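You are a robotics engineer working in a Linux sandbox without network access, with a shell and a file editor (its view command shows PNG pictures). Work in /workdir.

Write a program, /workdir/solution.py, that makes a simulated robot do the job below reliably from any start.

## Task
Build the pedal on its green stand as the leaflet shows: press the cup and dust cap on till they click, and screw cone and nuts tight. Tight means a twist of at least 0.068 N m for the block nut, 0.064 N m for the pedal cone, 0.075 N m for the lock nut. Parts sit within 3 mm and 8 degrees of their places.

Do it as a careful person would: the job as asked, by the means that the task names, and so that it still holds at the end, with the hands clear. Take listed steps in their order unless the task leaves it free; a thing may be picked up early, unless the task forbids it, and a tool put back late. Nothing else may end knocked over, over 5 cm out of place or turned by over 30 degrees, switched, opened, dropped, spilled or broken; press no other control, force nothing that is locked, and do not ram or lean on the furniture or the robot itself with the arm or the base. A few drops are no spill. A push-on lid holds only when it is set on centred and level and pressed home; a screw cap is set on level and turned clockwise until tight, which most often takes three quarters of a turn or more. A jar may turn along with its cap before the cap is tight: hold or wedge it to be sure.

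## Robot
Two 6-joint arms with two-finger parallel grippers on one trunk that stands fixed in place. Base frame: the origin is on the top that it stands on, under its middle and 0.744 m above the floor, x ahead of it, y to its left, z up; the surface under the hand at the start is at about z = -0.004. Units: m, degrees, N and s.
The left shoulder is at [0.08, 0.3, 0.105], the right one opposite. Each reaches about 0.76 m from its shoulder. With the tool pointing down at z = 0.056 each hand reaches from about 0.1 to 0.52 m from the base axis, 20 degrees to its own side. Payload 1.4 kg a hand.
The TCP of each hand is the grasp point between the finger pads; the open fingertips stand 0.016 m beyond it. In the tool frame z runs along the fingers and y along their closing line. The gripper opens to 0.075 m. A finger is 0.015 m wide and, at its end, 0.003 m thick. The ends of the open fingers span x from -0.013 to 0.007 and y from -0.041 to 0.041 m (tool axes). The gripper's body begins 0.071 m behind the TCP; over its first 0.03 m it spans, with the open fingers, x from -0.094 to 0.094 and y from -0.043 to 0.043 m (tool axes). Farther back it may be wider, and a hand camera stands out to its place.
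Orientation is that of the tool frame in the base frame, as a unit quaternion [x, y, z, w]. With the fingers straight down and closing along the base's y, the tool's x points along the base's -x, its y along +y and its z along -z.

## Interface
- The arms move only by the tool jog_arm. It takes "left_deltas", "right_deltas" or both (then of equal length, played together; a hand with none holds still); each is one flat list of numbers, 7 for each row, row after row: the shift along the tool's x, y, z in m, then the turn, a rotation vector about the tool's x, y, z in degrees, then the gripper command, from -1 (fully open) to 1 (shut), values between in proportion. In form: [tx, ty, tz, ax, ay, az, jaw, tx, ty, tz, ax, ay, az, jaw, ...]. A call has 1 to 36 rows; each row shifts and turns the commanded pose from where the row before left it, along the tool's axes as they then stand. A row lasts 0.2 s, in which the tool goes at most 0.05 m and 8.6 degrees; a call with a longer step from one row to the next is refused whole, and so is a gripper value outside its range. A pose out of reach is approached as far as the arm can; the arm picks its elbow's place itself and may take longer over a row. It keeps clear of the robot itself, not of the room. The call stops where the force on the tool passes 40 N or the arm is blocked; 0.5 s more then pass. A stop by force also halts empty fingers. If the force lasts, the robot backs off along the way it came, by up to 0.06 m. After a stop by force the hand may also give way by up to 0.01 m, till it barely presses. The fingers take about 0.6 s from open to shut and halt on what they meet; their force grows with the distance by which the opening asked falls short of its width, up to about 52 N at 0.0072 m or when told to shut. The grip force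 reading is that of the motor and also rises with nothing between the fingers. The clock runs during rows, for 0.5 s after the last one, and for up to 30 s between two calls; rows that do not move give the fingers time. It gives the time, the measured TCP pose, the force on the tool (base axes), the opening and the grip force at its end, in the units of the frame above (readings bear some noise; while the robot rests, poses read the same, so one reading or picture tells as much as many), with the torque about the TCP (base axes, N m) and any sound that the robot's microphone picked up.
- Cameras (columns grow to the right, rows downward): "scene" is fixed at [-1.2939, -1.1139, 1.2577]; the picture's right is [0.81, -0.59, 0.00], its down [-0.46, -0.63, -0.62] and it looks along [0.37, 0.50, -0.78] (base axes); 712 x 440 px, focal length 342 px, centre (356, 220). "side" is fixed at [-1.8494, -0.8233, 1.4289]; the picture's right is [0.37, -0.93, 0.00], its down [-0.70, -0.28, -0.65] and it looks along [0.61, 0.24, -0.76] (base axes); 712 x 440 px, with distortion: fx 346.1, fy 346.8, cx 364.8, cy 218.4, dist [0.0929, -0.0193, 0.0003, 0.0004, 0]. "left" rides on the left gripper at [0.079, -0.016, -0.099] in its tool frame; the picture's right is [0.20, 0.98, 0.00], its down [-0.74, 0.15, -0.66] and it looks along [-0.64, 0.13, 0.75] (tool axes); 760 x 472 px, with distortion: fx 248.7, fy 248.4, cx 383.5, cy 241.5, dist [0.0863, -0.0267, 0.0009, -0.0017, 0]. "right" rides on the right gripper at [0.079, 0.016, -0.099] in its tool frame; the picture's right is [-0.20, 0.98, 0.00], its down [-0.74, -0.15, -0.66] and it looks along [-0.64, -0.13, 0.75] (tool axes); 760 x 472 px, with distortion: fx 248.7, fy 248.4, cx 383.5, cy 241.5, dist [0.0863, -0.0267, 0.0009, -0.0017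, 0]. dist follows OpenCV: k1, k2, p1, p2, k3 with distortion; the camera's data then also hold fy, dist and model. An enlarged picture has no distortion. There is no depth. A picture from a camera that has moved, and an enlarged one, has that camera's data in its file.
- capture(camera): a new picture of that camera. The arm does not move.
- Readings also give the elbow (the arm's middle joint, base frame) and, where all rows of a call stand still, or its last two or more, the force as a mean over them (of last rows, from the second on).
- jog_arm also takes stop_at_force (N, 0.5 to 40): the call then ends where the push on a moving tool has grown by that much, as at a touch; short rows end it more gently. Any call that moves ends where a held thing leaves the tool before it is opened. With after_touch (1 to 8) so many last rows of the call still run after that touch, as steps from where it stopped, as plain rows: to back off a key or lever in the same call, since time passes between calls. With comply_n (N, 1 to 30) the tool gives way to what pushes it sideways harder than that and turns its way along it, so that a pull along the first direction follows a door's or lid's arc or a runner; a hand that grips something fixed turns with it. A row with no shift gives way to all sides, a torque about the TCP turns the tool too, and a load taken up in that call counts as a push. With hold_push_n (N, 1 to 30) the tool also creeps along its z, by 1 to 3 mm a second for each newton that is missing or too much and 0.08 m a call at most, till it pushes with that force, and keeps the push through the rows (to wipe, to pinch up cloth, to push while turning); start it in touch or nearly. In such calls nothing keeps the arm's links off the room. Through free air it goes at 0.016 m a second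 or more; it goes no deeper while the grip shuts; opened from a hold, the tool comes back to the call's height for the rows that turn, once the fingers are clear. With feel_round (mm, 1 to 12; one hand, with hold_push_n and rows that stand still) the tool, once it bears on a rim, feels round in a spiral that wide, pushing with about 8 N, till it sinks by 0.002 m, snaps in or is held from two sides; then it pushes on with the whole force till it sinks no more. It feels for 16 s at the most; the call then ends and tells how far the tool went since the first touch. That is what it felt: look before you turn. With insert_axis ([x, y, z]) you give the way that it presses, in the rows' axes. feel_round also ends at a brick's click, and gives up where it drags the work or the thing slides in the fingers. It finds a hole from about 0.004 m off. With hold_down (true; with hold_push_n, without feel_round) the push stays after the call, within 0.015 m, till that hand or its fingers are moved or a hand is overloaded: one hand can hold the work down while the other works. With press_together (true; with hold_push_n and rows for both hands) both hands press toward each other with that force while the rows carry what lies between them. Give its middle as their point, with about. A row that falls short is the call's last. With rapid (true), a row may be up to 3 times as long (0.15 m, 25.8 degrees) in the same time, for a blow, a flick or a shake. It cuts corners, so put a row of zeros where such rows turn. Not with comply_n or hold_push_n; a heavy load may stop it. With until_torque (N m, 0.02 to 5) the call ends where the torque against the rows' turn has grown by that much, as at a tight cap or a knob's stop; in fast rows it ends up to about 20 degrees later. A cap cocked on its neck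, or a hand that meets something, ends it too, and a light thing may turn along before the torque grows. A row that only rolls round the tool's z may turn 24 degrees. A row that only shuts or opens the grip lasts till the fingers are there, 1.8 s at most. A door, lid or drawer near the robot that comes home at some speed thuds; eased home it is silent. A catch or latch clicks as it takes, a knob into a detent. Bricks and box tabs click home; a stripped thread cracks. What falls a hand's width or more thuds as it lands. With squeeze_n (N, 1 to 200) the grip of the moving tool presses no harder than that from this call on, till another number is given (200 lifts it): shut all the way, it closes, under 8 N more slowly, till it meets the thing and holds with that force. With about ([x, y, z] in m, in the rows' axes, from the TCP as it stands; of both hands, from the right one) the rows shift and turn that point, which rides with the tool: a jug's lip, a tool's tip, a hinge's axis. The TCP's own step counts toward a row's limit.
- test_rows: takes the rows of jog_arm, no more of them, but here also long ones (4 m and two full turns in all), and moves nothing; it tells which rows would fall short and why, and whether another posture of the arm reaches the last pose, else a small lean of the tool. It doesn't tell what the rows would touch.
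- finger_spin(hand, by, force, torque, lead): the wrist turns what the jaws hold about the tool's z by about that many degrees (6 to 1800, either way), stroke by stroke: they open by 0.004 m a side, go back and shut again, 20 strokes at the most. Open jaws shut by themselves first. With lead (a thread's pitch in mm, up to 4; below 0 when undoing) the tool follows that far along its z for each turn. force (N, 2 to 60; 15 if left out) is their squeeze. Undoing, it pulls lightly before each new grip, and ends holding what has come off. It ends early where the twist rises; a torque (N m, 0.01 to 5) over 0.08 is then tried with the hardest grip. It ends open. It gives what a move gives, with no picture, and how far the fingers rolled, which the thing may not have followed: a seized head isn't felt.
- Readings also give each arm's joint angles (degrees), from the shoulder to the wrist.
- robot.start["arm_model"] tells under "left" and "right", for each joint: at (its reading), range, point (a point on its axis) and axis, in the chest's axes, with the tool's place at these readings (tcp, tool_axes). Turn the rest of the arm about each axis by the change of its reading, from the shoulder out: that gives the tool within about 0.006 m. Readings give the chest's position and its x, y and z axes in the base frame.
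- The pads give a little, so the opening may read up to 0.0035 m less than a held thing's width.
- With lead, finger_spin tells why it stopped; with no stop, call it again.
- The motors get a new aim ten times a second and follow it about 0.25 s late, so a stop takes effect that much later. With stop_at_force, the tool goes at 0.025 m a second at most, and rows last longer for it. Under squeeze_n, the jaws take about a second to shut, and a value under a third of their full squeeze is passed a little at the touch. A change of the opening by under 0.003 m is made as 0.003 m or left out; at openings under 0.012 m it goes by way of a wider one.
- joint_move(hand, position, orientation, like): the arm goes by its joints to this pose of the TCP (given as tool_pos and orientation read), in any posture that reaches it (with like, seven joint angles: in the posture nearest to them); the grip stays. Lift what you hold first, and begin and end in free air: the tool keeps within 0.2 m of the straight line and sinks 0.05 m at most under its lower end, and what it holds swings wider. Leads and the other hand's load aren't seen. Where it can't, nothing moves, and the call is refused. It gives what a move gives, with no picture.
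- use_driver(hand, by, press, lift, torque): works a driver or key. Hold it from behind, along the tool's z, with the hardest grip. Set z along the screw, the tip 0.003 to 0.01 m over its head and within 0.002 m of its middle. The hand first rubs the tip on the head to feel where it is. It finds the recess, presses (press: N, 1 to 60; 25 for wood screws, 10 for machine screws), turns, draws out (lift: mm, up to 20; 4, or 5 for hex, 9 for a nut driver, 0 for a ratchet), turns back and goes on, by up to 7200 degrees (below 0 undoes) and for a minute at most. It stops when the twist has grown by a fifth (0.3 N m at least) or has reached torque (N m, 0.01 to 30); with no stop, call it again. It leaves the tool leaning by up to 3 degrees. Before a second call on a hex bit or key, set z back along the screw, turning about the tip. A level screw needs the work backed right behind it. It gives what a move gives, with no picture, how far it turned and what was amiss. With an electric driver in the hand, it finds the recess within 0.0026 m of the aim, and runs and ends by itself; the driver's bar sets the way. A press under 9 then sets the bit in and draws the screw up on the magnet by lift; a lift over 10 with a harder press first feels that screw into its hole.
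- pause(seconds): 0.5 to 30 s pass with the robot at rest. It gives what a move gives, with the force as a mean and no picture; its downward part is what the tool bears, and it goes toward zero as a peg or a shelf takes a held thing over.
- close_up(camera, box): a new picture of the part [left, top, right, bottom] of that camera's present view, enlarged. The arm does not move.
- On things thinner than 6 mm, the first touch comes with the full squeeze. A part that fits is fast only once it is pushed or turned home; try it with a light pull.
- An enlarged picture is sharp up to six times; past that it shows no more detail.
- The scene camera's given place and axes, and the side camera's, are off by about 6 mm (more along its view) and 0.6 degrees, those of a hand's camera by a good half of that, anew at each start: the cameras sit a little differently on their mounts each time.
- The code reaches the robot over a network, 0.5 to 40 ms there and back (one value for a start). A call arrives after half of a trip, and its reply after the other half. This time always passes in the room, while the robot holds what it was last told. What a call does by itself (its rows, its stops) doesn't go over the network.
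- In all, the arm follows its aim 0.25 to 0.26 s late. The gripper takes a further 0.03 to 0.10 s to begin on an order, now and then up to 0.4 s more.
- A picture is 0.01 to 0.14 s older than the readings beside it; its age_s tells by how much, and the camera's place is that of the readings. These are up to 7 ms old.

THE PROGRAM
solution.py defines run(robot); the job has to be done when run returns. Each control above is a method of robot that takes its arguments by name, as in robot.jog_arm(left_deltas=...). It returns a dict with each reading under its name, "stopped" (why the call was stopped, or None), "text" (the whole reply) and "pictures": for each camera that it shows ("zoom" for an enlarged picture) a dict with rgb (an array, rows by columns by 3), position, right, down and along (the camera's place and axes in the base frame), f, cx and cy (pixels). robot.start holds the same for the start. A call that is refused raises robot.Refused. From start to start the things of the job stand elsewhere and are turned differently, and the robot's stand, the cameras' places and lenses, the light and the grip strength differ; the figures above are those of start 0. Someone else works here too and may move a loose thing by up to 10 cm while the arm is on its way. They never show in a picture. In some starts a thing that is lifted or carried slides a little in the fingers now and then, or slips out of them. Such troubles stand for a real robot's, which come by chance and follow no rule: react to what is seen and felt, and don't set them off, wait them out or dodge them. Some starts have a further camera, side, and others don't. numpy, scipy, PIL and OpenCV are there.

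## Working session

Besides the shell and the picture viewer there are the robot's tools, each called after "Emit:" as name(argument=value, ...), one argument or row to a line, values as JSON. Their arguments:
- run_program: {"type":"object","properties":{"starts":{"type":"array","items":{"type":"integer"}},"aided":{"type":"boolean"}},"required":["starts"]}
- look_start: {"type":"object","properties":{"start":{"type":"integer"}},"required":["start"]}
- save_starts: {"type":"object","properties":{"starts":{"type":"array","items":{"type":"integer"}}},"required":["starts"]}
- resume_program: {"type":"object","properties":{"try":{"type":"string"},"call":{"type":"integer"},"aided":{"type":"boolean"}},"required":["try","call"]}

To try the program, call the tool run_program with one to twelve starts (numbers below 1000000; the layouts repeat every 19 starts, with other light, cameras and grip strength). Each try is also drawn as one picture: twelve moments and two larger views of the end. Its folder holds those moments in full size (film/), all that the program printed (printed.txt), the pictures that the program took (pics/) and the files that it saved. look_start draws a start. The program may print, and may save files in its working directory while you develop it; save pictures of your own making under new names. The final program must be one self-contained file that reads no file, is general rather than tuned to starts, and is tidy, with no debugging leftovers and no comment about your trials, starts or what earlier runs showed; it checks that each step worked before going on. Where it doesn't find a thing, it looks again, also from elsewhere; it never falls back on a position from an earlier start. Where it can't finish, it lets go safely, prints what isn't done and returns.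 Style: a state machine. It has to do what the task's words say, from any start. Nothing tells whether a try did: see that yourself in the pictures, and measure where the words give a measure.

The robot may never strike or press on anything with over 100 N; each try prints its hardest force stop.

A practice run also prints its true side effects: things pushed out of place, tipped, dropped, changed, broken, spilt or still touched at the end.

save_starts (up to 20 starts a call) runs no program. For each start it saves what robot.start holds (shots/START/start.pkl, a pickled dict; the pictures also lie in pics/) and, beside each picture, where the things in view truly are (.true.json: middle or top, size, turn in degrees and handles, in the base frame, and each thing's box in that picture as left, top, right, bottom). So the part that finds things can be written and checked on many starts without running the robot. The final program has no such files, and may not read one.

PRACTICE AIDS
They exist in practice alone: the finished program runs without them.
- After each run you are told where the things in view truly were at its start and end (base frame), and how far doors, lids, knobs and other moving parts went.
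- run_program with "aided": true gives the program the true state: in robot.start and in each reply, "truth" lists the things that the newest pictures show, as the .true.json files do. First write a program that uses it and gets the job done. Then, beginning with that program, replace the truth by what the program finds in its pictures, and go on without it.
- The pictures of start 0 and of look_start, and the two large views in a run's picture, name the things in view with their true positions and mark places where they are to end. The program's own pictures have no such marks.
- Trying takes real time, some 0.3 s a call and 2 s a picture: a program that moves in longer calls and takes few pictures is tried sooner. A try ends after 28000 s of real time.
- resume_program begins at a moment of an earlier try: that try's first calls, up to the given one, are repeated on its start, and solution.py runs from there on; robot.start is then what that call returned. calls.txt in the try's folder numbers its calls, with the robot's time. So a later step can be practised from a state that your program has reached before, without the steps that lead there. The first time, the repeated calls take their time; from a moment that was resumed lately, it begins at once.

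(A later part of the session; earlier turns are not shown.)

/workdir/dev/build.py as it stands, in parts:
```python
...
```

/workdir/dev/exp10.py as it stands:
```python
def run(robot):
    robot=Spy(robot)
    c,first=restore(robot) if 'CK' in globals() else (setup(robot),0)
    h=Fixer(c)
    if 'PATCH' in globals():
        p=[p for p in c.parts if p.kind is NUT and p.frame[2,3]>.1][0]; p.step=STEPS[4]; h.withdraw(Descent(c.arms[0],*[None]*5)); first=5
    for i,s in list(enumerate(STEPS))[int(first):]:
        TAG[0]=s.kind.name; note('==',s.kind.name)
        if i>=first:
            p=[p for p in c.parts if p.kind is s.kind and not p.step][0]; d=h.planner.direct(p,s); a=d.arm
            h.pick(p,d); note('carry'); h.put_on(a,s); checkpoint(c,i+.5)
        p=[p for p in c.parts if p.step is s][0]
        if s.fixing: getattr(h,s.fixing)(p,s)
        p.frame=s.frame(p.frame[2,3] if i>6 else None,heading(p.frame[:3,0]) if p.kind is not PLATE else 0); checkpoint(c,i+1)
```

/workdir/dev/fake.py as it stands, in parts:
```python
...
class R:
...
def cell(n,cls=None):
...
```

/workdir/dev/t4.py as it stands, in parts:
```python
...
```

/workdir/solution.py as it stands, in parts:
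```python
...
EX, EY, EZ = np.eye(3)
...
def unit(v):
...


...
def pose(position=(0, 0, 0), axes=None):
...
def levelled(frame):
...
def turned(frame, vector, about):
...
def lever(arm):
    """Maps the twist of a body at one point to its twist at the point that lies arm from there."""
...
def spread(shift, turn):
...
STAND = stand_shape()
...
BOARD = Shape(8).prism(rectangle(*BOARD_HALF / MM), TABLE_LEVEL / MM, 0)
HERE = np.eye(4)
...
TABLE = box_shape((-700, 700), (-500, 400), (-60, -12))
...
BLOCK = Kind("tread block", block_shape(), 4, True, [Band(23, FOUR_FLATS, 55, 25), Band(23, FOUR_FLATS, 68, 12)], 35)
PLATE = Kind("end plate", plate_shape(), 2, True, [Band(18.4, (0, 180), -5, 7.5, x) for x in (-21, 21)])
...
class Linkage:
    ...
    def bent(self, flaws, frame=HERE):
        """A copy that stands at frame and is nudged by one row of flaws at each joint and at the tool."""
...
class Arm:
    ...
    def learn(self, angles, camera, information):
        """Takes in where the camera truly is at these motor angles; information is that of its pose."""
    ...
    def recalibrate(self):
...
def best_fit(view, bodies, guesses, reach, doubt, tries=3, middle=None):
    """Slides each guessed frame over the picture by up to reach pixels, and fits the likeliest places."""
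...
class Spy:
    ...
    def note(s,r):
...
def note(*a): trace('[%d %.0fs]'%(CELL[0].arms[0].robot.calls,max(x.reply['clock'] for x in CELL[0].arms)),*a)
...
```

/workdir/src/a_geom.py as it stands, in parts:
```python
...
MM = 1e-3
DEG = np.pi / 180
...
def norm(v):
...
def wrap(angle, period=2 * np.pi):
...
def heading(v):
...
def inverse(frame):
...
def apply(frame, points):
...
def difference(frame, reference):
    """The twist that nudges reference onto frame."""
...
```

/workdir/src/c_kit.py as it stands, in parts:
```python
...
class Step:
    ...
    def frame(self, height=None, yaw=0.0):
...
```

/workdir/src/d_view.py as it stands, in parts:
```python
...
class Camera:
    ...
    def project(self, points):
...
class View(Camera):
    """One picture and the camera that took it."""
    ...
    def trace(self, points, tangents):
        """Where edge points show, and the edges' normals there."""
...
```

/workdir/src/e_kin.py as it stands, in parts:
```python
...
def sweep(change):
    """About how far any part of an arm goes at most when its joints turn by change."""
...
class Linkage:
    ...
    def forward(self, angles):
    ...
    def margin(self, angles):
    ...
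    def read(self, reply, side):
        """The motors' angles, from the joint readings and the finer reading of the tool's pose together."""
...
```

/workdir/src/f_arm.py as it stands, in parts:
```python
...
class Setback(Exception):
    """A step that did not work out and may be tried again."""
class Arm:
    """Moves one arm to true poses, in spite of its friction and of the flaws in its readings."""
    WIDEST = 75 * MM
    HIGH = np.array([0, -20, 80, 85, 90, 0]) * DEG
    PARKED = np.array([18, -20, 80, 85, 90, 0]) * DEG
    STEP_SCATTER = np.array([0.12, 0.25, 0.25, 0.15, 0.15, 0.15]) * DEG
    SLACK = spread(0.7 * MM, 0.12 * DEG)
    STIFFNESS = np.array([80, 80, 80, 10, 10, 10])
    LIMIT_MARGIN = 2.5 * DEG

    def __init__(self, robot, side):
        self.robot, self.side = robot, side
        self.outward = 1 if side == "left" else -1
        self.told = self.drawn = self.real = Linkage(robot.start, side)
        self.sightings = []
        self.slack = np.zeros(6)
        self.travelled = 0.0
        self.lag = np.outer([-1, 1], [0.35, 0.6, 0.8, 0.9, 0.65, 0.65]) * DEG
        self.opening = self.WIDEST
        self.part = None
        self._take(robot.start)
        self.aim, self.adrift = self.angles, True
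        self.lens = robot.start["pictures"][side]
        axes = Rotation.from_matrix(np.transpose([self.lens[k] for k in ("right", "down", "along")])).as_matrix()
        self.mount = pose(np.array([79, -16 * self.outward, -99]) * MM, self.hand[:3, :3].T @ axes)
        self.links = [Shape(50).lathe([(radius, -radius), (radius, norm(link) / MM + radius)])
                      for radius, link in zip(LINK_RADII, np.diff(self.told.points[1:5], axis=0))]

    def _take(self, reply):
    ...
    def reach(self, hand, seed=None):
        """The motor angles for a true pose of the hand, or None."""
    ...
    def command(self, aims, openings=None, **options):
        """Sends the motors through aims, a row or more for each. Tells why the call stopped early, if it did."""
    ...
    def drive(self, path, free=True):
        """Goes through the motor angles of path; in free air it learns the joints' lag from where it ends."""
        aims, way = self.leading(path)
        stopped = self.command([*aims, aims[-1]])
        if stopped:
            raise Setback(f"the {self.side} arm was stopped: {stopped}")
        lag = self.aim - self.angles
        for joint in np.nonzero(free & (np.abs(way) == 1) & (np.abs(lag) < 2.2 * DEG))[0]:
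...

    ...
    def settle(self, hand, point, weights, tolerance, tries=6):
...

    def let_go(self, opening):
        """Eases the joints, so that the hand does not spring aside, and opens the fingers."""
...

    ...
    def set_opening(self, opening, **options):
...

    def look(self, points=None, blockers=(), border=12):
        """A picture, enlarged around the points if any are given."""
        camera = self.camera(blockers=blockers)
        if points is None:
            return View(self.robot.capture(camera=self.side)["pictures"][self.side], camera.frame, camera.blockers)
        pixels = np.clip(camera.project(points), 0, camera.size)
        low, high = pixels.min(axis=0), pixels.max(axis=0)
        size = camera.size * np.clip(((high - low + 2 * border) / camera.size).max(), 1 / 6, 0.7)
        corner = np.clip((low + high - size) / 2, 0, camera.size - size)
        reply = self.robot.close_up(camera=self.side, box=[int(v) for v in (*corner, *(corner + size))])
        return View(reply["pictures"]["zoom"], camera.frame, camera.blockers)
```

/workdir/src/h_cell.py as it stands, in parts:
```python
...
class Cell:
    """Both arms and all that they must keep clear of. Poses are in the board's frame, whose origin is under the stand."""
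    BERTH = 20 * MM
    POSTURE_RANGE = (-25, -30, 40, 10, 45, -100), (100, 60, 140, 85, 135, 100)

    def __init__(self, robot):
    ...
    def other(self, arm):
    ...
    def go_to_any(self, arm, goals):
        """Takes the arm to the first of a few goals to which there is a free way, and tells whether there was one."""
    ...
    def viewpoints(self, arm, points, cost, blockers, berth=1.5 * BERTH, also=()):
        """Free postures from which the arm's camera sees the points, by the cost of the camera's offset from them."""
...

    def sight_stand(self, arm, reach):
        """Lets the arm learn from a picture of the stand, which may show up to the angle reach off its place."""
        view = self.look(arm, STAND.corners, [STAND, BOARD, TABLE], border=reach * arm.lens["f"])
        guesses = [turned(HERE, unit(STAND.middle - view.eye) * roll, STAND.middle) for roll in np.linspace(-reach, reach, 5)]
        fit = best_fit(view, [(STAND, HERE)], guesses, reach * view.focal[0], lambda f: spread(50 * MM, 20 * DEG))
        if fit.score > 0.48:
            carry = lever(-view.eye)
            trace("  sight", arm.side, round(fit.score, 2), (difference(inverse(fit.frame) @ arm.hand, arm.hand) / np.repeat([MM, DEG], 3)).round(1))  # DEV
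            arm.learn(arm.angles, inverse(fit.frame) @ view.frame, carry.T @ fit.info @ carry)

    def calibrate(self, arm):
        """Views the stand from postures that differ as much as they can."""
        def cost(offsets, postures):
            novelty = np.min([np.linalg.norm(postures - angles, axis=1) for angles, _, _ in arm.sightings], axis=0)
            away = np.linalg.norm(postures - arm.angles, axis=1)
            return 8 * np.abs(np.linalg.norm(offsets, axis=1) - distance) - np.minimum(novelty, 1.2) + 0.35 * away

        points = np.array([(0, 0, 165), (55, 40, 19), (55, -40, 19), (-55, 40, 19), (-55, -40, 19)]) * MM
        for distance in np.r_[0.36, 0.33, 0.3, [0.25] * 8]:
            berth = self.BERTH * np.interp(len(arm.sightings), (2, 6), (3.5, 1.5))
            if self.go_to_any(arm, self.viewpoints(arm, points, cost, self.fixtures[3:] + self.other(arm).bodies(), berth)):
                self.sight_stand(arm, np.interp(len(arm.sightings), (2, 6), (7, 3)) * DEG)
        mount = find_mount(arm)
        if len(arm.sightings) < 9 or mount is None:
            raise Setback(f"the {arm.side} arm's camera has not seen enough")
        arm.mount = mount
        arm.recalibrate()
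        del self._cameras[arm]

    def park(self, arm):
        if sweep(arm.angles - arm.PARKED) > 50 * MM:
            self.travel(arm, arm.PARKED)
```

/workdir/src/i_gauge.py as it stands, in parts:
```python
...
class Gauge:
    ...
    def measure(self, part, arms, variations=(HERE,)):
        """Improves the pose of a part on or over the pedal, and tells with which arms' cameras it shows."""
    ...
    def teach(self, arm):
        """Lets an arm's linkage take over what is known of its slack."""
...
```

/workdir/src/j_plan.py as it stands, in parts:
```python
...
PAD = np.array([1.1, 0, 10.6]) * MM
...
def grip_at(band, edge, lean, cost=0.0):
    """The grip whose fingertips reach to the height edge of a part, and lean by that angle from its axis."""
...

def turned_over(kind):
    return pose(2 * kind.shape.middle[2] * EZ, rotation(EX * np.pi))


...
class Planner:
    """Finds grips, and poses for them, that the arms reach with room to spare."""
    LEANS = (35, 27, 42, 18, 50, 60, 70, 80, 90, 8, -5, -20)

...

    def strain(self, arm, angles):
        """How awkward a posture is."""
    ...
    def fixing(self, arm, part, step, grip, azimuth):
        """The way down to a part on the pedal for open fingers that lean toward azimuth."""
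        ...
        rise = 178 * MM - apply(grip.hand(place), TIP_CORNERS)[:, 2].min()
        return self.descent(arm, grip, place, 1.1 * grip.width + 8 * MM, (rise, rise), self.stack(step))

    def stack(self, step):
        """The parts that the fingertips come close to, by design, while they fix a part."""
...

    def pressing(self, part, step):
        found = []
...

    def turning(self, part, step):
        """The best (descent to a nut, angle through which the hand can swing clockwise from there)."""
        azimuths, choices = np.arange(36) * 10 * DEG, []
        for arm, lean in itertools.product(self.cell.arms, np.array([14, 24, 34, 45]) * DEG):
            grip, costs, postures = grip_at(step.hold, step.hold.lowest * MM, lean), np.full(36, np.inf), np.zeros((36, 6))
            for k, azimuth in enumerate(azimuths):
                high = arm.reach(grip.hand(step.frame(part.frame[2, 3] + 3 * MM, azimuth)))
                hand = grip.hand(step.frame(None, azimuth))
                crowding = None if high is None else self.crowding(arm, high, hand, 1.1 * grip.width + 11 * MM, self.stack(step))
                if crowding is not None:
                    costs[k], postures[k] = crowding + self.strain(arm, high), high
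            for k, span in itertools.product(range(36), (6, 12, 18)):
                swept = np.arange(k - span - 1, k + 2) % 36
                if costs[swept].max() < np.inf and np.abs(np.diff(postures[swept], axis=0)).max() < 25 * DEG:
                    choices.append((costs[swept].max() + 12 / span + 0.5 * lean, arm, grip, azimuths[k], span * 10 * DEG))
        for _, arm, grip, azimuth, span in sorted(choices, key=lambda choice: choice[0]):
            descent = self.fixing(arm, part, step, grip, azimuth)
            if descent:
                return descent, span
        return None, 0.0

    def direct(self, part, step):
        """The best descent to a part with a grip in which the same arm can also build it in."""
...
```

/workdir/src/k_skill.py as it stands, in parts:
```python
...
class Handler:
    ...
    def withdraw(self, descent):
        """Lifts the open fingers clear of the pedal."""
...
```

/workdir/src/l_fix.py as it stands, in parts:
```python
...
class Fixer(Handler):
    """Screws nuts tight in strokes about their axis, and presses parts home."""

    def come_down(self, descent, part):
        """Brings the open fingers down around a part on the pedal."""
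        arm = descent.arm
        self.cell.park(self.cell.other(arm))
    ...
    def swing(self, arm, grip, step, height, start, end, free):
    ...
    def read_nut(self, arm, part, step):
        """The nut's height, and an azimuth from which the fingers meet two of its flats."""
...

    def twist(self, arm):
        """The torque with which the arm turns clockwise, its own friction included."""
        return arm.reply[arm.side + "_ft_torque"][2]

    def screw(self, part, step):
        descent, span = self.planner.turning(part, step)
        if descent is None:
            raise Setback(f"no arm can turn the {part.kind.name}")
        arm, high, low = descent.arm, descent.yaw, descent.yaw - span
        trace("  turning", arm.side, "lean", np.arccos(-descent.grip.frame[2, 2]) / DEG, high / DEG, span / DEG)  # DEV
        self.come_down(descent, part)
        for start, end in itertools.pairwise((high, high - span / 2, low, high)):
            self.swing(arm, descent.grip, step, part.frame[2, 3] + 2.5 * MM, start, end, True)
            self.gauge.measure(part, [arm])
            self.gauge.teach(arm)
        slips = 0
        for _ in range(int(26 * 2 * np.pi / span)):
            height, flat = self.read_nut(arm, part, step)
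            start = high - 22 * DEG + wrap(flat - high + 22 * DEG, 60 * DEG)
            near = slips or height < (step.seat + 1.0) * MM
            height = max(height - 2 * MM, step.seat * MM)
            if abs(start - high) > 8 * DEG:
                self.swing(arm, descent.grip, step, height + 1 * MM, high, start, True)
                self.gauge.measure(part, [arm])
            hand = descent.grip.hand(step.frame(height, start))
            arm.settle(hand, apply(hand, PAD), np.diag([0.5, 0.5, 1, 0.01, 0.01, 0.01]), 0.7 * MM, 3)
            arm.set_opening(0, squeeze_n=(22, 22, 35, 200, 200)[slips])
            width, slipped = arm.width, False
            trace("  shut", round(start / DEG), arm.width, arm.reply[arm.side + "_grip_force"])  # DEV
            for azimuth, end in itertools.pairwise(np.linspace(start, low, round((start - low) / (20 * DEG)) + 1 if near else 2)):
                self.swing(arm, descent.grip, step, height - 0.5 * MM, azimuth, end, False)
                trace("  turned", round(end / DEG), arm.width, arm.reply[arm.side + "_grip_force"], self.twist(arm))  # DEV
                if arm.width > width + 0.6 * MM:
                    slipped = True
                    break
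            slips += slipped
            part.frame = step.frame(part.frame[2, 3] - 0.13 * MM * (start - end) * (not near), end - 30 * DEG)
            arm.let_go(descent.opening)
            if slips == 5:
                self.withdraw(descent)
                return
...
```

```bash
cd /workdir && python3 - <<'E'
p='/workdir/src/j_plan.py'; s=open(p).read()
a=s.index('    def turning'); b=s.index('    def direct')
s=s[:a]+'''    def turning(self, part, step):
        """The best (descent to a nut, angle through which the hand can swing clockwise from there)."""
        choices = []
        for arm, lean in itertools.product(self.cell.arms, np.array([14, 21, 28, 36, 45]) * DEG):
            grip, arc = grip_at(step.hold, step.hold.lowest * MM, lean), []
            for azimuth in heading(-arm.foot) + np.arange(-90, 91, 5) * DEG:
                angles, crowding = arm.reach(grip.hand(step.frame(part.frame[2, 3] + 2 * MM, azimuth))), None
                if arm.real.margin(angles) > self.MARGIN:
                    crowding = self.crowding(arm, angles, grip.hand(step.frame(None, azimuth)), around(grip), self.stack(step))
                arc = [] if crowding is None else [*arc, (azimuth, crowding + 0.3 * self.strain(arm, angles))]
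                for first in range(len(arc) - 5):
                    span, worst = azimuth - arc[first][0], max(cost for _, cost in arc[first:])
                    choices.append((worst + 3 / span + 0.3 * lean, arm, grip, azimuth, span))
        for _, arm, grip, azimuth, span in sorted(choices, key=lambda choice: choice[0]):
            descent = self.fixing(arm, part, step, grip, azimuth - span / 2)
            if descent:
                return descent, span
        return None, 0.0

'''.replace("the hand can swing clockwise from there","the hand can swing, half of it to either side")+s[b:]
s=s.replace("1.1 * grip.width + 8 * MM","around(grip)").replace('''def turned_over''','''def around(grip):
    """The opening at which the fingers pass around a part's corners."""
    return 1.1 * grip.width + 6.5 * MM


def turned_over''').replace('''    LEANS = (''','''    MARGIN = 4.5 * DEG
    LEANS = (''')
open(p,'w').write(s)
p='/workdir/src/f_arm.py'; s=open(p).read()
s=s.replace("LIMIT_MARGIN = 2.5 * DEG","LIMIT_MARGIN = 2 * DEG")
open(p,'w').write(s)
p='/workdir/src/l_fix.py'; s=open(p).read()
a=s.index('        arm, high, low = descent.arm'); b=s.index('    def press')
s=s[:a]+'''        arm, high, low = descent.arm, descent.yaw + span / 2, descent.yaw - span / 2
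        trace("  turning", arm.side, "lean", np.arccos(-descent.grip.frame[2, 2]) / DEG, high / DEG, span / DEG)  # DEV
        self.come_down(descent, part)
        for start, end in itertools.pairwise((descent.yaw, low, high)):
            self.swing(arm, descent.grip, step, part.frame[2, 3] + 2 * MM, start, end, True)
            self.gauge.measure(part, [arm])
            self.gauge.teach(arm)
        slips = 0
        for count in range(int(26 * 2 * np.pi / span)):
            height, flat = self.read_nut(arm, part, step)
            near = slips or count < 2 or height < (step.seat + 1.0) * MM
            start = high - 25 * DEG + wrap(flat - high + 25 * DEG, 60 * DEG)
            start = min(start, high) if near and start > low + 20 * DEG else high
            height = max(height - 2 * MM, step.seat * MM)
            if high - start > 8 * DEG:
                self.swing(arm, descent.grip, step, height + 1 * MM, high, start, True)
                self.gauge.measure(part, [arm])
            hand = descent.grip.hand(step.frame(height, start))
            arm.settle(hand, apply(hand, PAD), np.diag([0.5, 0.5, 1, 0.01, 0.01, 0.01]), (0.7 if near else 1.1) * MM, 3)
            arm.set_opening(0, squeeze_n=(22, 22, 35, 200, 200)[slips] if near else 12)
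            width, slipped = arm.width, False
            trace("  shut", round(start / DEG), arm.width, arm.reply[arm.side + "_grip_force"])  # DEV
            for azimuth, end in itertools.pairwise(np.linspace(start, low, round((start - low) / (20 * DEG)) + 1 if near else 2)):
                self.swing(arm, descent.grip, step, height - 0.5 * MM, azimuth, end, False)
                trace("  turned", round(end / DEG), arm.width, arm.reply[arm.side + "_grip_force"], self.twist(arm))  # DEV
                if near and count >= 2 and arm.width > width + 0.6 * MM:
                    slipped = True
                    break
            slips += slipped
            part.frame = step.frame(part.frame[2, 3] - 0.13 * MM * (start - end) * (not near), flat - 30 * DEG - start + end)
            arm.let_go(descent.opening)
            if slips == 5:
                self.withdraw(descent)
                return
            self.swing(arm, descent.grip, step, height + 0.7 * MM, end, high, True)
        raise Setback(f"the {part.kind.name} does not get tight")

'''+s[b:]
open(p,'w').write(s)
E
cd dev; python3 t4.py 18 & python3 t4.py 8; wait; cd ..;  python3 dev/build.py rec exp10 PATCH=1 runs/013_start18/ck892.pkl
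```

```text
18 barrel:l35 0.0+0.5 | block:l50 0.1+0.3 | block:l50 0.2+0.3 | plate:l35 0.4+0.7 | nut:l35 0.1+0.1 (l36 115) | nut:l35 0.0+0.1 (r45 100) | cup:r35 0.0+0.0 (r28 0) | cage:r35 0.0+0.4 | cone:r35 0.1+0.0 (l45 130) | washer:r35 0.0+0.4 | nut:l35 0.0+0.0 (l45 130) | cap:r35 0.0+0.0 (r28 0) 10s
8 barrel:r60 0.1+0.2 | block:l60 1.1+0.2 | TREAD BLOCK NONE | END PLATE NONE | nut:l42 1.0+0.2 (l45 45) | BLOCK NUT NONE (l45 125) | cup:l35 0.0+0.0 (l28 0) | cage:l35 0.0+0.4 | cone:l35 0.0+0.0 (l45 120) | washer:l35 0.0+0.4 | nut:l35 0.1+0.0 (l45 120) | cap:l35 0.4+0.0 (l28 0) 14s
```

Emit:
resume_program(
  try="013_start18",
  call=892,
  aided=true,
)

```text
start 18: the program crashed; ended at 1277 s after 151 calls; force stops 0; side effects: none; picture: runs/014_start18/film.png
truly, at the start (base frame, m): chrome barrel middle [0.425, 0.106, 0.043], turned -98.0 degrees; tread block middle [0.272, 0.01, 0.043], turned 15.0 degrees; tread block middle [0.384, 0.322, 0.031], turned -137.0 degrees; end plate middle [0.336, 0.155, 0.013], turned -98.0 degrees; ball cage middle [0.383, -0.176, 0.013], turned -98.0 degrees; block nut middle [0.374, 0.24, 0.012], turned -98.0 degrees; block nut middle [0.325, 0.248, 0.012], turned -98.0 degrees; pedal cup middle [0.432, -0.06, 0.01], turned -96.0 degrees; pedal cone middle [0.375, -0.235, 0.013], turned -98.0 degrees; dust cap middle [0.331, -0.225, 0.016], turned 51.0 degrees; green work shorts middle [0.46, 0.507, 0.024], its own corners (two of the hem, then the upper outer ends) [[0.477, 0.55, -0.008], [0.347, 0.561, -0.008], [0.333, 0.457, -0.003], [0.476, 0.41, -0.007]], the middle of its top edge [0.382, 0.498, -0.008], 18% lying open; pedal stand middle [0.359, 0.0, 0.085], turned -98.0 degrees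; rubber-block footpedal board middle [0.359, 0.0, 0.004], turned -98.0 degrees; leaflet middle [0.621, -0.013, 0.124], turned -108.0 degrees
truly, at the end (base frame, m): chrome barrel middle [0.359, -0.001, 0.099], turned -98.0 degrees; tread block middle [0.362, 0.025, 0.099], turned -7.0 degrees; tread block middle [0.356, -0.026, 0.099], turned 84.0 degrees; end plate middle [0.358, -0.001, 0.14], turned -99.0 degrees; ball cage middle [0.384, -0.176, 0.013], turned -98.0 degrees; copper washer middle [0.303, -0.103, 0.013], turned -98.0 degrees; block nut middle [0.363, 0.025, 0.145], turned 92.0 degrees; block nut middle [0.355, -0.026, 0.15], turned -71.0 degrees; pedal cup middle [0.432, -0.061, 0.01], turned -96.0 degrees; pedal cone middle [0.375, -0.235, 0.013], turned -98.0 degrees; lock nut middle [0.294, -0.163, 0.012], turned -98.0 degrees; dust cap middle [0.331, -0.226, 0.016], turned 51.0 degrees; pedal stand middle [0.359, 0.0, 0.085], turned -99.0 degrees; rubber-block footpedal board middle [0.359, 0.0, 0.004], turned -98.0 degrees; leaflet middle [0.621, -0.013, 0.124], turned -108.0 degrees
Traceback (most recent call last):
  File "solution.py", line 1927, in run
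    if s.fixing: getattr(h,s.fixing)(p,s)
                 ~~~~~~~~~~~~~~~~~~~^^^^^
  File "solution.py", line 1791, in screw
    height, flat = self.read_nut(arm, part, step)
                   ~~~~~~~~~~~~~^^^^^^^^^^^^^^^^^
  File "solution.py", line 1771, in read_nut
    raise Setback(f"the {part.kind.name} does not show on its thread")
<run_path>.Setback: the block nut does not show on its thread
```

```bash
cd /workdir && cat > dev/lg <<'E'
#!/bin/bash
# lg RUN [grep -v pattern]: compact log
grep -v "${2:-^$}" /workdir/runs/$1/log.txt | sed -E 's/in hand.*//; s/ +/ /g; s/\[ /[/g; s/ \]/]/g; s/([0-9]\.[0-9])[0-9]( |\])/\1\2/g; s/ left / l /; s/ right / r /'
E
chmod +x dev/lg; dev/lg 014_start18 | tail -n +1 | awk '/released/{f=1} f' | cut -c1-110 | tr '\n' '|' | cut -c1-4500
```

```text
 released| pedal 35 l 0.72/202 [-2.8 -0.1 -1.9]| part 35 l 0.77/201 [-0.3 0.3 1.2]| pedal 36 r 0.60/308 [0. 0. -0.]| part 36 r 0.66/200 [0.1 0.3 -0.2]| at [25.7 0.5 142.9] lean [1.0 -0.1] yaw 88.2 |[1018 1243s] CHECKPOINT 5.5| turning l lean 21.0 107.59619940616192 115.0| pedal 37 l 0.68/300 [-0.7 1.1 -0.6]| part 37 l 0.85/203 [-0.1 0.2 -0.2]| at [25.6 0.5 142.9] lean [0.9 -0.1] yaw 88.1 | pedal 38 l 0.70/343 [-0.2 -0.2 0.2]| part 38 l 0.83/191 [-0. 0. -0.1]| at [25.6 0.5 142.8] lean [0.9 -0.1] yaw 88.0 | pedal 39 l 0.70/345 [0.8 -0.5 0.5]| part 39 l 0.81/187 [0. 0. -0.1]| at [25.6 0.5 142.8] lean [0.9 -0.1] yaw 87.9 | pedal 40 l 0.70/354 [-0.9 -0.1 -0.6]| part 40 l 0.81/107 [-0.6 0.1 0.7]| at [25.6 0.6 142.8] lean [0.9 -0.1] yaw 88.0 | pedal 41 l 0.82/284 [1.7 -1.1 -0.1]| part 41 l 0.80/202 [-0. -0. 0.]| at [25.6 0.6 142.8] lean [0.8 -0.1] yaw 87.9 | pedal 42 l None| part 42 l None| at [26. 0. 142.8] lean [0. 0.] yaw 87.9 |
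```

```bash
cd /workdir/dev && python3 ov.py 014_start18 41 42 -s0.7
```

```text
(no output)
```

View /workdir/pics/m.png

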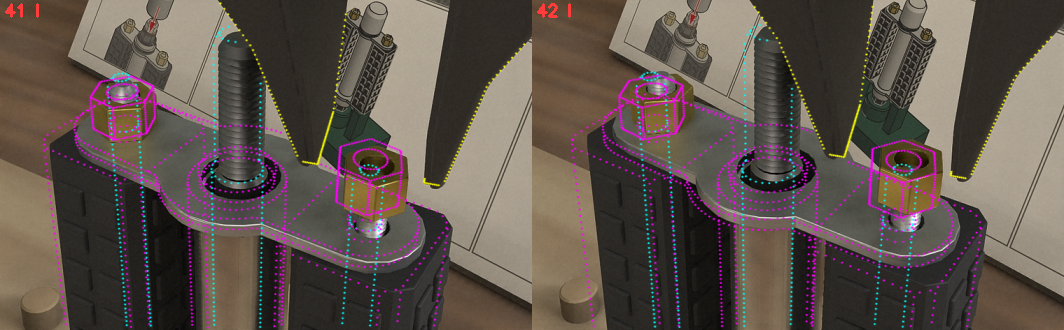

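```bash
cd /workdir && python3 - <<'E'
p='/workdir/src/f_arm.py'; s=open(p).read()
s=s.replace('''        stopped = self.command([*aims, aims[-1]])
''','''        brisk = sweep(path[-1] - [self.angles, *path][-2]) > 15 * MM
        stopped = self.command(aims + aims[-1:] * (3 if brisk and free else 1))
''')
a=s.index('        camera = self.camera(blockers=blockers)\n        if points is None')
s=s[:a]+'''        if points is None:
            self._take(self.robot.capture(camera=self.side))
        else:
            camera = self.camera()
            pixels = np.clip(camera.project(points), 0, camera.size)
            low, high = pixels.min(axis=0), pixels.max(axis=0)
            size = camera.size * np.clip(((high - low + 2 * border) / camera.size).max(), 1 / 6, 0.7)
            corner = np.clip((low + high - size) / 2, 0, camera.size - size)
            before = self.hand  # DEV
            self._take(self.robot.close_up(camera=self.side, box=[int(v) for v in (*corner, *(corner + size))]))
            if norm(difference(self.hand, before)[:3]) > 0.3 * MM: trace("   crept", difference(self.hand, before)[:3] / MM)  # DEV
        camera = self.camera(blockers=blockers)
        return View(self.reply["pictures"][self.side if points is None else "zoom"], camera.frame, camera.blockers)
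'''
open(p,'w').write(s)
E
python3 dev/build.py rec exp10 runs/014_start18/ck1018.pkl
```

```text
(no output)
```

Emit:
resume_program(
  try="014_start18",
  call=1018,
  aided=true,
)

```text
start 18: the program crashed; ended at 1254 s after 4 calls; force stops 0; side effects: none; picture: runs/015_start18/film.png
truly, at the start (base frame, m): chrome barrel middle [0.425, 0.106, 0.043], turned -98.0 degrees; tread block middle [0.272, 0.01, 0.043], turned 15.0 degrees; tread block middle [0.384, 0.322, 0.031], turned -137.0 degrees; end plate middle [0.336, 0.155, 0.013], turned -98.0 degrees; ball cage middle [0.383, -0.176, 0.013], turned -98.0 degrees; block nut middle [0.374, 0.24, 0.012], turned -98.0 degrees; block nut middle [0.325, 0.248, 0.012], turned -98.0 degrees; pedal cup middle [0.432, -0.06, 0.01], turned -96.0 degrees; pedal cone middle [0.375, -0.235, 0.013], turned -98.0 degrees; dust cap middle [0.331, -0.225, 0.016], turned 51.0 degrees; green work shorts middle [0.46, 0.507, 0.024], its own corners (two of the hem, then the upper outer ends) [[0.477, 0.55, -0.008], [0.347, 0.561, -0.008], [0.333, 0.457, -0.003], [0.476, 0.41, -0.007]], the middle of its top edge [0.382, 0.498, -0.008], 18% lying open; pedal stand middle [0.359, 0.0, 0.085], turned -98.0 degrees; rubber-block footpedal board middle [0.359, 0.0, 0.004], turned -98.0 degrees; leaflet middle [0.621, -0.013, 0.124], turned -108.0 degrees
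truly, at the end (base frame, m): chrome barrel middle [0.359, -0.001, 0.099], turned -98.0 degrees; tread block middle [0.362, 0.025, 0.099], turned -7.0 degrees; tread block middle [0.356, -0.026, 0.099], turned 84.0 degrees; end plate middle [0.358, -0.001, 0.14], turned -99.0 degrees; ball cage middle [0.384, -0.176, 0.013], turned -98.0 degrees; copper washer middle [0.303, -0.103, 0.013], turned -98.0 degrees; block nut middle [0.363, 0.025, 0.145], turned 92.0 degrees; block nut middle [0.355, -0.026, 0.15], turned -71.0 degrees; pedal cup middle [0.432, -0.061, 0.01], turned -96.0 degrees; pedal cone middle [0.375, -0.235, 0.013], turned -98.0 degrees; lock nut middle [0.294, -0.163, 0.012], turned -98.0 degrees; dust cap middle [0.331, -0.226, 0.016], turned 51.0 degrees; pedal stand middle [0.359, 0.0, 0.085], turned -99.0 degrees; rubber-block footpedal board middle [0.359, 0.0, 0.004], turned -98.0 degrees; leaflet middle [0.621, -0.013, 0.124], turned -108.0 degrees
Traceback (most recent call last):
  File "solution.py", line 1932, in run
    if s.fixing: getattr(h,s.fixing)(p,s)
                 ~~~~~~~~~~~~~~~~~~~^^^^^
  File "solution.py", line 1789, in screw
    self.come_down(descent, part)
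    ~~~~~~~~~~~~~~^^^^^^^^^^^^^^^
  File "solution.py", line 1756, in come_down
    self.gauge.measure(part, [arm])
    ~~~~~~~~~~~~~~~~~~^^^^^^^^^^^^^
  File "solution.py", line 1345, in measure
    views = {arm: arm.look(np.vstack([corners, self.TIPS]), border=10) for arm in arms}
                  ~~~~~~~~^^^^^^^^^^^^^^^^^^^^^^^^^^^^^^^^^^^^^^^^^^^^
  File "solution.py", line 1859, in logged
    v=look(self,points,*a,**k); n=len(LOG)
  File "solution.py", line 987, in look
    self._take(self.robot.close_up(camera=self.side, box=[int(v) for v in (*corner, *(corner + size))]))
    ~~~~~~~~~~^^^^^^^^^^^^^^^^^^^^^^^^^^^^^^^^^^^^^^^^^^^^^^^^^^^^^^^^^^^^^^^^^^^^^^^^^^^^^^^^^^^^^^^^^^
  File "solution.py", line 824, in _take
    self.angles = self.told.read(reply, self.side)
                  ~~~~~~~~~~~~~~^^^^^^^^^^^^^^^^^^
  File "solution.py", line 746, in read
    angles = np.array(reply[side + "_joint angles"])[self.JOINTS] * DEG
                      ~~~~~^^^^^^^^^^^^^^^^^^^^^^^^
KeyError: 'left_joint angles'
```

```bash
cd /workdir && python3 - <<'E'
p='/workdir/src/f_arm.py'; s=open(p).read()
a=s.index('    def look(self')
s=s[:a]+'''    def _picture(self, points, border):
        if points is None:
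            return self.robot.capture(camera=self.side)["pictures"][self.side]
        camera = self.camera()
        pixels = np.clip(camera.project(points), 0, camera.size)
        low, high = pixels.min(axis=0), pixels.max(axis=0)
        size = camera.size * np.clip(((high - low + 2 * border) / camera.size).max(), 1 / 6, 0.7)
        corner = np.clip((low + high - size) / 2, 0, camera.size - size)
        return self.robot.close_up(camera=self.side, box=[int(v) for v in (*corner, *(corner + size))])["pictures"]["zoom"]

    def look(self, points=None, blockers=(), border=12):
        """A picture with the arm at rest, enlarged around the points if any are given."""
        for _ in range(3):
            picture = self._picture(points, border)
            if norm(apply(self.told.forward(self.angles), self.told_eye) - picture["position"]) < 0.6 * MM:
                break
            trace("   crept", (apply(self.told.forward(self.angles), self.told_eye) - picture["position"]) / MM)  # DEV
            self.rest()
        camera = self.camera(blockers=blockers)
        return View(picture, camera.frame, camera.blockers)
'''
s=s.replace('''        axes = Rotation.from_matrix(np.transpose([self.lens''','''        self.told_eye = apply(inverse(self.hand), self.lens["position"])
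        axes = Rotation.from_matrix(np.transpose([self.lens''')
s=s.replace('''    def let_go(self''','''    def rest(self):
        self._take(self.robot.pause(seconds=0.5))

    def let_go(self''')
open(p,'w').write(s)
p='/workdir/dev/exp10.py'; s=open(p).read()
s=s.replace("    h=Fixer(c)\n","""    h=Fixer(c)
    for a in c.arms: a.told_eye=apply(inverse(a.told.tool),a.lens['position'])
""")
open(p,'w').write(s)
E
cd dev; python3 - <<'E'
from fake import *
for n in (18,4,8):
    c=Cell(R(n))
    for a in c.arms: print(a.told_eye/MM, apply(inverse(a.told.tool),a.lens['position'])/MM)
E
cd ..; python3 dev/build.py rec exp10 runs/014_start18/ck1018.pkl
```

```text
[ 77.05 -14.93 -99.96] [  77.02  -15.06 -100.04]
[ 78.01  17.93 -99.98] [ 78.06  17.96 -99.91]
[  77.04  -15.24 -100.03] [  77.07  -15.21 -100.13]
[ 77.91  17.78 -99.97] [  78.06   17.77 -100.02]
[  76.87  -14.93 -100.08] [  76.99  -15.16 -100.17]
[ 77.99  17.91 -99.96] [  78.02   17.81 -100.04]
```

Emit:
resume_program(
  try="014_start18",
  call=1018,
  aided=true,
)

```text
start 18: the program crashed; ended at 1719 s after 299 calls; force stops 0; side effects: rp nut is still touched; picture: runs/016_start18/film.png
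truly, at the start (base frame, m): chrome barrel middle [0.425, 0.106, 0.043], turned -98.0 degrees; tread block middle [0.272, 0.01, 0.043], turned 15.0 degrees; tread block middle [0.384, 0.322, 0.031], turned -137.0 degrees; end plate middle [0.336, 0.155, 0.013], turned -98.0 degrees; ball cage middle [0.383, -0.176, 0.013], turned -98.0 degrees; block nut middle [0.374, 0.24, 0.012], turned -98.0 degrees; block nut middle [0.325, 0.248, 0.012], turned -98.0 degrees; pedal cup middle [0.432, -0.06, 0.01], turned -96.0 degrees; pedal cone middle [0.375, -0.235, 0.013], turned -98.0 degrees; dust cap middle [0.331, -0.225, 0.016], turned 51.0 degrees; green work shorts middle [0.46, 0.507, 0.024], its own corners (two of the hem, then the upper outer ends) [[0.477, 0.55, -0.008], [0.347, 0.561, -0.008], [0.333, 0.457, -0.003], [0.476, 0.41, -0.007]], the middle of its top edge [0.382, 0.498, -0.008], 18% lying open; pedal stand middle [0.359, 0.0, 0.085], turned -98.0 degrees; rubber-block footpedal board middle [0.359, 0.0, 0.004], turned -98.0 degrees; leaflet middle [0.621, -0.013, 0.124], turned -108.0 degrees
truly, at the end (base frame, m): chrome barrel middle [0.358, -0.001, 0.099], turned -102.0 degrees; tread block middle [0.363, 0.025, 0.099], turned -12.0 degrees; tread block middle [0.353, -0.026, 0.099], turned 80.0 degrees; end plate middle [0.358, -0.001, 0.14], turned -102.0 degrees; ball cage middle [0.384, -0.176, 0.013], turned -98.0 degrees; copper washer middle [0.303, -0.104, 0.013], turned -98.0 degrees; block nut middle [0.363, 0.025, 0.145], turned 95.0 degrees; block nut middle [0.353, -0.026, 0.145], turned 156.0 degrees; pedal cup middle [0.432, -0.061, 0.01], turned -96.0 degrees; pedal cone middle [0.375, -0.235, 0.013], turned -98.0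 degrees; lock nut middle [0.295, -0.163, 0.012], turned -98.0 degrees; dust cap middle [0.331, -0.226, 0.016], turned 51.0 degrees; pedal stand middle [0.358, 0.0, 0.085], turned -101.0 degrees; rubber-block footpedal board middle [0.359, -0.001, 0.004], turned -98.0 degrees; leaflet middle [0.621, -0.013, 0.124], turned -108.0 degrees
Traceback (most recent call last):
  File "solution.py", line 1942, in run
    if s.fixing: getattr(h,s.fixing)(p,s)
                 ~~~~~~~~~~~~~~~~~~~^^^^^
  File "solution.py", line 1819, in screw
    self.swing(arm, descent.grip, step, height - 0.5 * MM, azimuth, end, False)
    ~~~~~~~~~~^^^^^^^^^^^^^^^^^^^^^^^^^^^^^^^^^^^^^^^^^^^^^^^^^^^^^^^^^^^^^^^^^
  File "solution.py", line 1778, in swing
    arm.drive(path[1:], free)
    ~~~~~~~~~^^^^^^^^^^^^^^^^
  File "solution.py", line 912, in drive
    raise Setback(f"the {self.side} arm was stopped: {stopped}")
<run_path>.Setback: the left arm was stopped: stopped in row 4 (left hand): the held thing left the tool; the commanded pose is now the measured one
```

```bash
cd /workdir && cat > dev/sc <<'E'
#!/bin/bash
# sc RUN: one line per stroke
awk '/^  at /{gsub(/[\[\]]/," "); z=$4; y=$9} /^  shut/{printf "\nz%.1f y%d | %d w%.1f g%d :",z,y,$2,$3*1000,$4} /^  turned/{printf " %.1f/%d/%d",$3*1000,$4,$5*100} /!!|==|turning|pressing/{printf "\n%s",substr($0,1,150)}' /workdir/runs/$1/log.txt; echo
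E
chmod +x dev/sc; dev/sc 016_start18; grep -c crept runs/016_start18/log.txt; grep -c None runs/016_start18/log.txt; dev/lg 016_start18 | tail -8; cd dev; python3 ov.py 016_start18 $(ls ../runs/016_start18/v*.png | tail -2 | sed 's/.*v0*//; s/.png//') -s0.8
```

```text
[1018 1243s] == block nut
  turning left lean 21.0 107.59619940616192 115.0
z143.2 y86 | 56 w9.2 g24 : 9.2/25/10 9.2/25/8 9.2/24/7
z143.1 y22 | 108 w9.2 g25 : 9.2/25/11 9.2/25/8 9.2/25/9 9.2/25/12 9.2/25/11 9.2/25/9
z142.9 y-37 | 108 w9.2 g25 : 9.2/26/9
z142.6 y-156 | 108 w9.6 g11 : 9.6/11/5
z142.2 y143 | 108 w9.6 g11 : 9.6/11/10
z142.0 y24 | 108 w9.6 g13 : 9.6/13/10
z141.8 y-35 | 108 w9.2 g23 : 9.2/22/12
z141.4 y-96 | 108 w9.6 g13 : 9.6/13/9
z141.1 y-155 | 108 w9.6 g13 : 9.6/13/10
z140.6 y143 | 108 w9.2 g23 : 9.2/23/13
z140.3 y24 | 108 w9.6 g13 : 9.6/14/10
z140.1 y-95 | 108 w9.6 g13 : 9.6/13/8
z139.8 y-155 | 108 w9.6 g13 : 9.6/13/8
z139.5 y144 | 108 w9.6 g13 : 9.6/13/10
z139.0 y83 | 54 w8.8 g33 : 8.8/32/13 8.8/33/9 8.8/32/7
z139.2 y36 | 108 w10.0 g22 : 9.6/12/9
z138.9 y-29 | 60 w9.2 g26 : 9.2/26/9 9.2/26/9 9.2/25/9
z138.7 y-96 | 54 w9.2 g26 : 9.2/26/10 9.2/26/6 9.2/27/10
z138.7 y-145 | 65 w9.2 g27 : 9.2/27/8 9.2/27/10 9.2/27/11 9.2/27/10
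z138.4 y143 | 54 w9.2 g27 : 9.2/27/11 9.2/26/6 9.2/27/8
z138.3 y83 | 53 w9.2 g26 : 9.2/26/13 9.2/27/15 9.2/26/10
z138.2 y22 | 53 w9.2 g26 : 9.2/26/13 9.2/26/12 9.2/26/18
z137.8 y-35 | 55 w9.2 g25 : 9.6/26/21 9.6/26/26 9.6/27/28
z138.4 y-87 | 63 w9.2 g22 : 10.0/26/25
z138.5 y-92 | 57 w9.2 g28 : 10.0/32/27
z138.4 y-96 | 54 w9.2 g33 : 9.2/34/36 9.6/35/34 10.4/34/22
z138.4 y-130 | 79 w8.8 g56 : 8.8/56/43 9.6/55/53
z138.5 y-161 | 108 w8.4 g55 : 4.0/56/18 4.0/55/19 4.0/56/16 3.6/55/12
  !! 1317 jog_arm {'stopped': 'stopped in row 4 (left hand): the held thing left the tool; the commanded pose is now the measured one', 'stopped in ro
0
0
 part 45 l 0.79/159 [0.1 -0. 0.1]
 at [26.0 0.0 138.5] lean [-0.0 0.1] yaw -161.0 
 shut 108 0.0084 55.9
 turned 88 0.004 56.1 0.18
 turned 69 0.004 55.9 0.19
 turned 50 0.004 56.0 0.16
 turned 31 0.0036 55.8 0.12
 !! 1317 jog_arm {'stopped': 'stopped in row 4 (left hand): the held thing l the tool; the commanded pose is now the measured one', 'stopped in row 4 (left hand)': 'the held thing left the tool; the commanded pose is now the measured one'} []
```

View /workdir/pics/m.png

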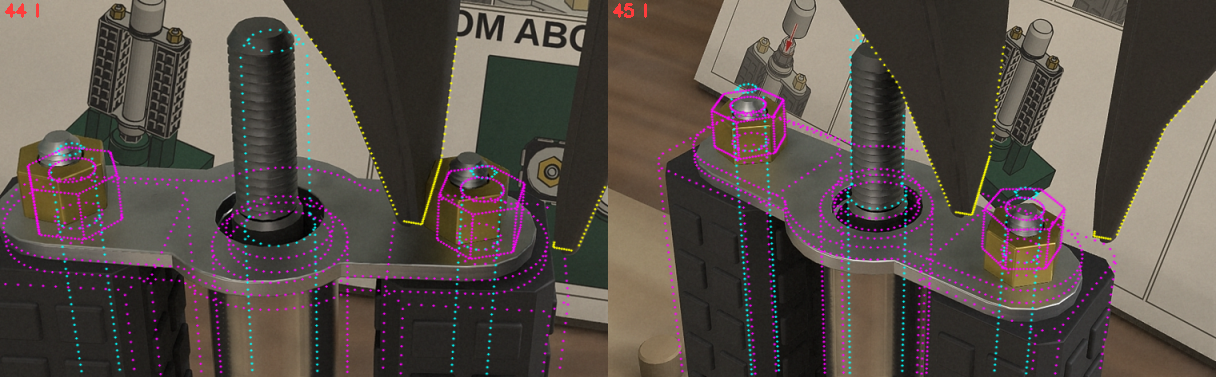

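```bash
cd /workdir
python3 - <<'E'
p='/workdir/src/l_fix.py'; s=open(p).read()
a=s.index('    def twist(self'); b=s.index('    def press')
s=s[:a]+'''    def twist(self, arm):
        """The torque with which the arm turns clockwise, its own friction included."""
        return arm.reply[arm.side + "_ft_torque"][2]

    def stroke(self, descent, step, height, azimuths, squeeze, enough):
        """Grips the nut and turns it through the azimuths until the twist is enough. Gives each stop and its twist."""
        arm, hand = descent.arm, descent.grip.hand(step.frame(height, azimuths[0]))
        arm.settle(hand, apply(hand, PAD), self.AT_NUT, 0.9 * MM, 3)
        arm.set_opening(0, squeeze_n=squeeze)
        trace("  shut", round(azimuths[0] / DEG), arm.width, arm.reply[arm.side + "_grip_force"])  # DEV
        if not 0.8 < arm.width / descent.grip.width < 1.2:
            raise Setback(f"the fingers missed the {step.kind.name}")
        twists = []
        for start, end in itertools.pairwise(azimuths):
            self.swing(arm, descent.grip, step, height - 0.5 * MM, start, end, False)
            readings = [self.twist(arm)]
            while np.mean(readings) > enough and len(readings) < 3:
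                arm.rest()
                readings.append(self.twist(arm))
            trace("  turned", round(end / DEG), arm.width, arm.reply[arm.side + "_grip_force"], np.mean(readings), readings)  # DEV
            twists.append(np.mean(readings))
            if twists[-1] > enough:
                break
        arm.let_go(descent.opening)
        return azimuths[len(twists)], twists

    def screw(self, part, step):
        """Runs a nut down and tightens it until the twist has twice exceeded the idle one by more than is asked."""
        descent, span = self.planner.turning(part, step)
        if descent is None:
            raise Setback(f"no arm can turn the {part.kind.name}")
        arm, high, low = descent.arm, descent.yaw + span / 2, descent.yaw - span / 2
        trace("  turning", arm.side, "lean", np.arccos(-descent.grip.frame[2, 2]) / DEG, high / DEG, span / DEG)  # DEV
        self.come_down(descent, part)
        for start, end in itertools.pairwise((descent.yaw, low, high)):
            self.swing(arm, descent.grip, step, part.frame[2, 3] + 2 * MM, start, end, True)
            self.gauge.measure(part, [arm])
            self.gauge.teach(arm)
        idle, proofs, finishing = [self.IDLE_TWIST] * 3, 0, 0.0
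        for count in range(int(26 * 2 * np.pi / span)):
            height, flat = self.read_nut(arm, part, step)
            near, start = height < (step.seat + 0.7) * MM or proofs > 0, high
            square = high - 25 * DEG + wrap(flat - high + 25 * DEG, 60 * DEG)
            if near and low + 20 * DEG < square < high - 8 * DEG:
                start = square
                self.swing(arm, descent.grip, step, height + 1 * MM, high, start, True)
                self.gauge.measure(part, [arm])
            azimuths = np.linspace(start, low, round((start - low) / (20 * DEG)) + 1 if near or len(idle) < 10 else 2)
            enough = np.median(idle) + step.torque + self.SPARE_TWIST
            squeeze = np.interp(finishing / DEG, (500, 900), (24, 45)) if near else 12
            end, twists = self.stroke(descent, step, max(height - 2 * MM, step.seat * MM), azimuths, squeeze, enough)
            part.frame = step.frame(height, flat - 30 * DEG - start + end)
            proofs, finishing = proofs + (twists[-1] > enough), finishing + near * (start - end)
            if proofs == 2:
                self.withdraw(descent)
                return twists[-1] - np.median(idle)
            if finishing > 1300 * DEG:
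                break
            idle += [] if near else twists
            self.swing(arm, descent.grip, step, max(height - 1.3 * MM, (step.seat + 0.7) * MM), end, high, True)
        raise Setback(f"the {part.kind.name} does not get tight")

'''+s[b:]
s=s.replace('''and presses parts home."""
''','''and presses parts home."""
    AT_NUT = np.diag([0.5, 0.5, 1, 0.01, 0.01, 0.01])
    IDLE_TWIST = 0.11
    SPARE_TWIST = 0.04
''')
open(p,'w').write(s)

p='/workdir/src/h_cell.py'; s=open(p).read()
a=s.index('    def sight_stand'); b=s.index('    def calibrate')
s=s[:a]+'''    def sight_stand(self, arm, reach):
        """A picture of the stand, which may show up to the angle reach off its place, and the stand's fit in it."""
        built = [part for part in self.parts if part.step and part.kind in (BLOCK, PLATE)]
        view = self.look(arm, STAND.corners, [STAND, BOARD, TABLE, *built], border=reach * arm.lens["f"])
        guesses = [turned(HERE, unit(STAND.middle - view.eye) * roll, STAND.middle) for roll in np.linspace(-reach, reach, 5)]
        bodies = [(STAND, HERE), *((part.shape, part.frame) for part in built)]
        fit = best_fit(view, bodies, guesses, reach * view.focal[0], lambda f: spread(50 * MM, 20 * DEG))
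        trace("  sight", view.n, arm.side, round(fit.score, 2), (difference(inverse(fit.frame) @ arm.hand, arm.hand) / np.repeat([MM, DEG], 3)).round(1))  # DEV
        return view, fit

    def follow_stand(self, arm):
        """Looks whether the stand has slid on the board, and takes the frame of all poses along with it."""
        def cost(offsets, postures):
            known = np.min([np.linalg.norm(postures - angles, axis=1) for angles, _, _ in arm.sightings], axis=0)
            return 8 * np.abs(np.linalg.norm(offsets, axis=1) - 0.25) + known + 0.35 * np.linalg.norm(postures - arm.angles, axis=1)

        if self.go_to_any(arm, self.viewpoints(arm, self.STAND_POINTS, cost, self.fixtures[3:] + self.other(arm).bodies())):
            fit = self.sight_stand(arm, 5 * DEG)[1]
            moved = pose(apply(fit.frame, 0.1 * EZ) * (1, 1, 0), levelled(fit.frame)[:3, :3])
            trace("  stand moved", difference(moved, HERE) / np.repeat([MM, DEG], 3))  # DEV
            if fit.score > 0.42 and norm(difference(moved, HERE) / np.repeat([2.5 * MM, 0.7 * DEG], 3)) > 1:
                self.move_frame(inverse(moved))

    def move_frame(self, change):
        self.fixtures = [(shape, frame if shape is STAND else change @ frame) for shape, frame in self.fixtures]
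        for part in self.parts:
            if part.frame is not None and not (part.step or part.holder):
                part.frame = change @ part.frame
        for arm in self.arms:
            arm.drawn = arm.drawn.bent(np.zeros((7, 6)), change)
            arm.sightings = [(angles, change @ camera, covariance) for angles, camera, covariance in arm.sightings]
            arm.recalibrate()
        self._cameras.clear()

'''+s[b:]
s=s.replace('''        points = np.array([(0, 0, 165), (55, 40, 19), (55, -40, 19), (-55, 40, 19), (-55, -40, 19)]) * MM
''','').replace('''    BERTH = 20 * MM
''','''    BERTH = 20 * MM
    STAND_POINTS = np.array([(0, 0, 165), (55, 40, 19), (55, -40, 19), (-55, 40, 19), (-55, -40, 19)]) * MM
''')
s=s.replace('''            if self.go_to_any(arm, self.viewpoints(arm, points, cost, self.fixtures[3:] + self.other(arm).bodies(), berth)):
                self.sight_stand(arm, np.interp(len(arm.sightings), (2, 6), (7, 3)) * DEG)
''','''            blockers = self.fixtures[3:] + self.other(arm).bodies()
            if self.go_to_any(arm, self.viewpoints(arm, self.STAND_POINTS, cost, blockers, berth)):
                view, fit = self.sight_stand(arm, np.interp(len(arm.sightings), (2, 6), (7, 3)) * DEG)
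                if fit.score > 0.48:
                    arm.learn(arm.angles, inverse(fit.frame) @ view.frame, lever(-view.eye).T @ fit.info @ lever(-view.eye))
''')
open(p,'w').write(s)
p='/workdir/dev/exp10.py'; s=open(p).read()
s=s.replace("getattr(h,s.fixing)(p,s)","note('fixed',getattr(h,s.fixing)(p,s)); c.follow_stand(min(c.arms,key=lambda a:norm(a.hand[:2,3])))")
open(p,'w').write(s)
E
python3 dev/build.py rec exp10 runs/014_start18/ck1018.pkl; python3 -m pyflakes solution.py 2>&1 | head -3
```

```text
python3.13: No module named pyflakes
```

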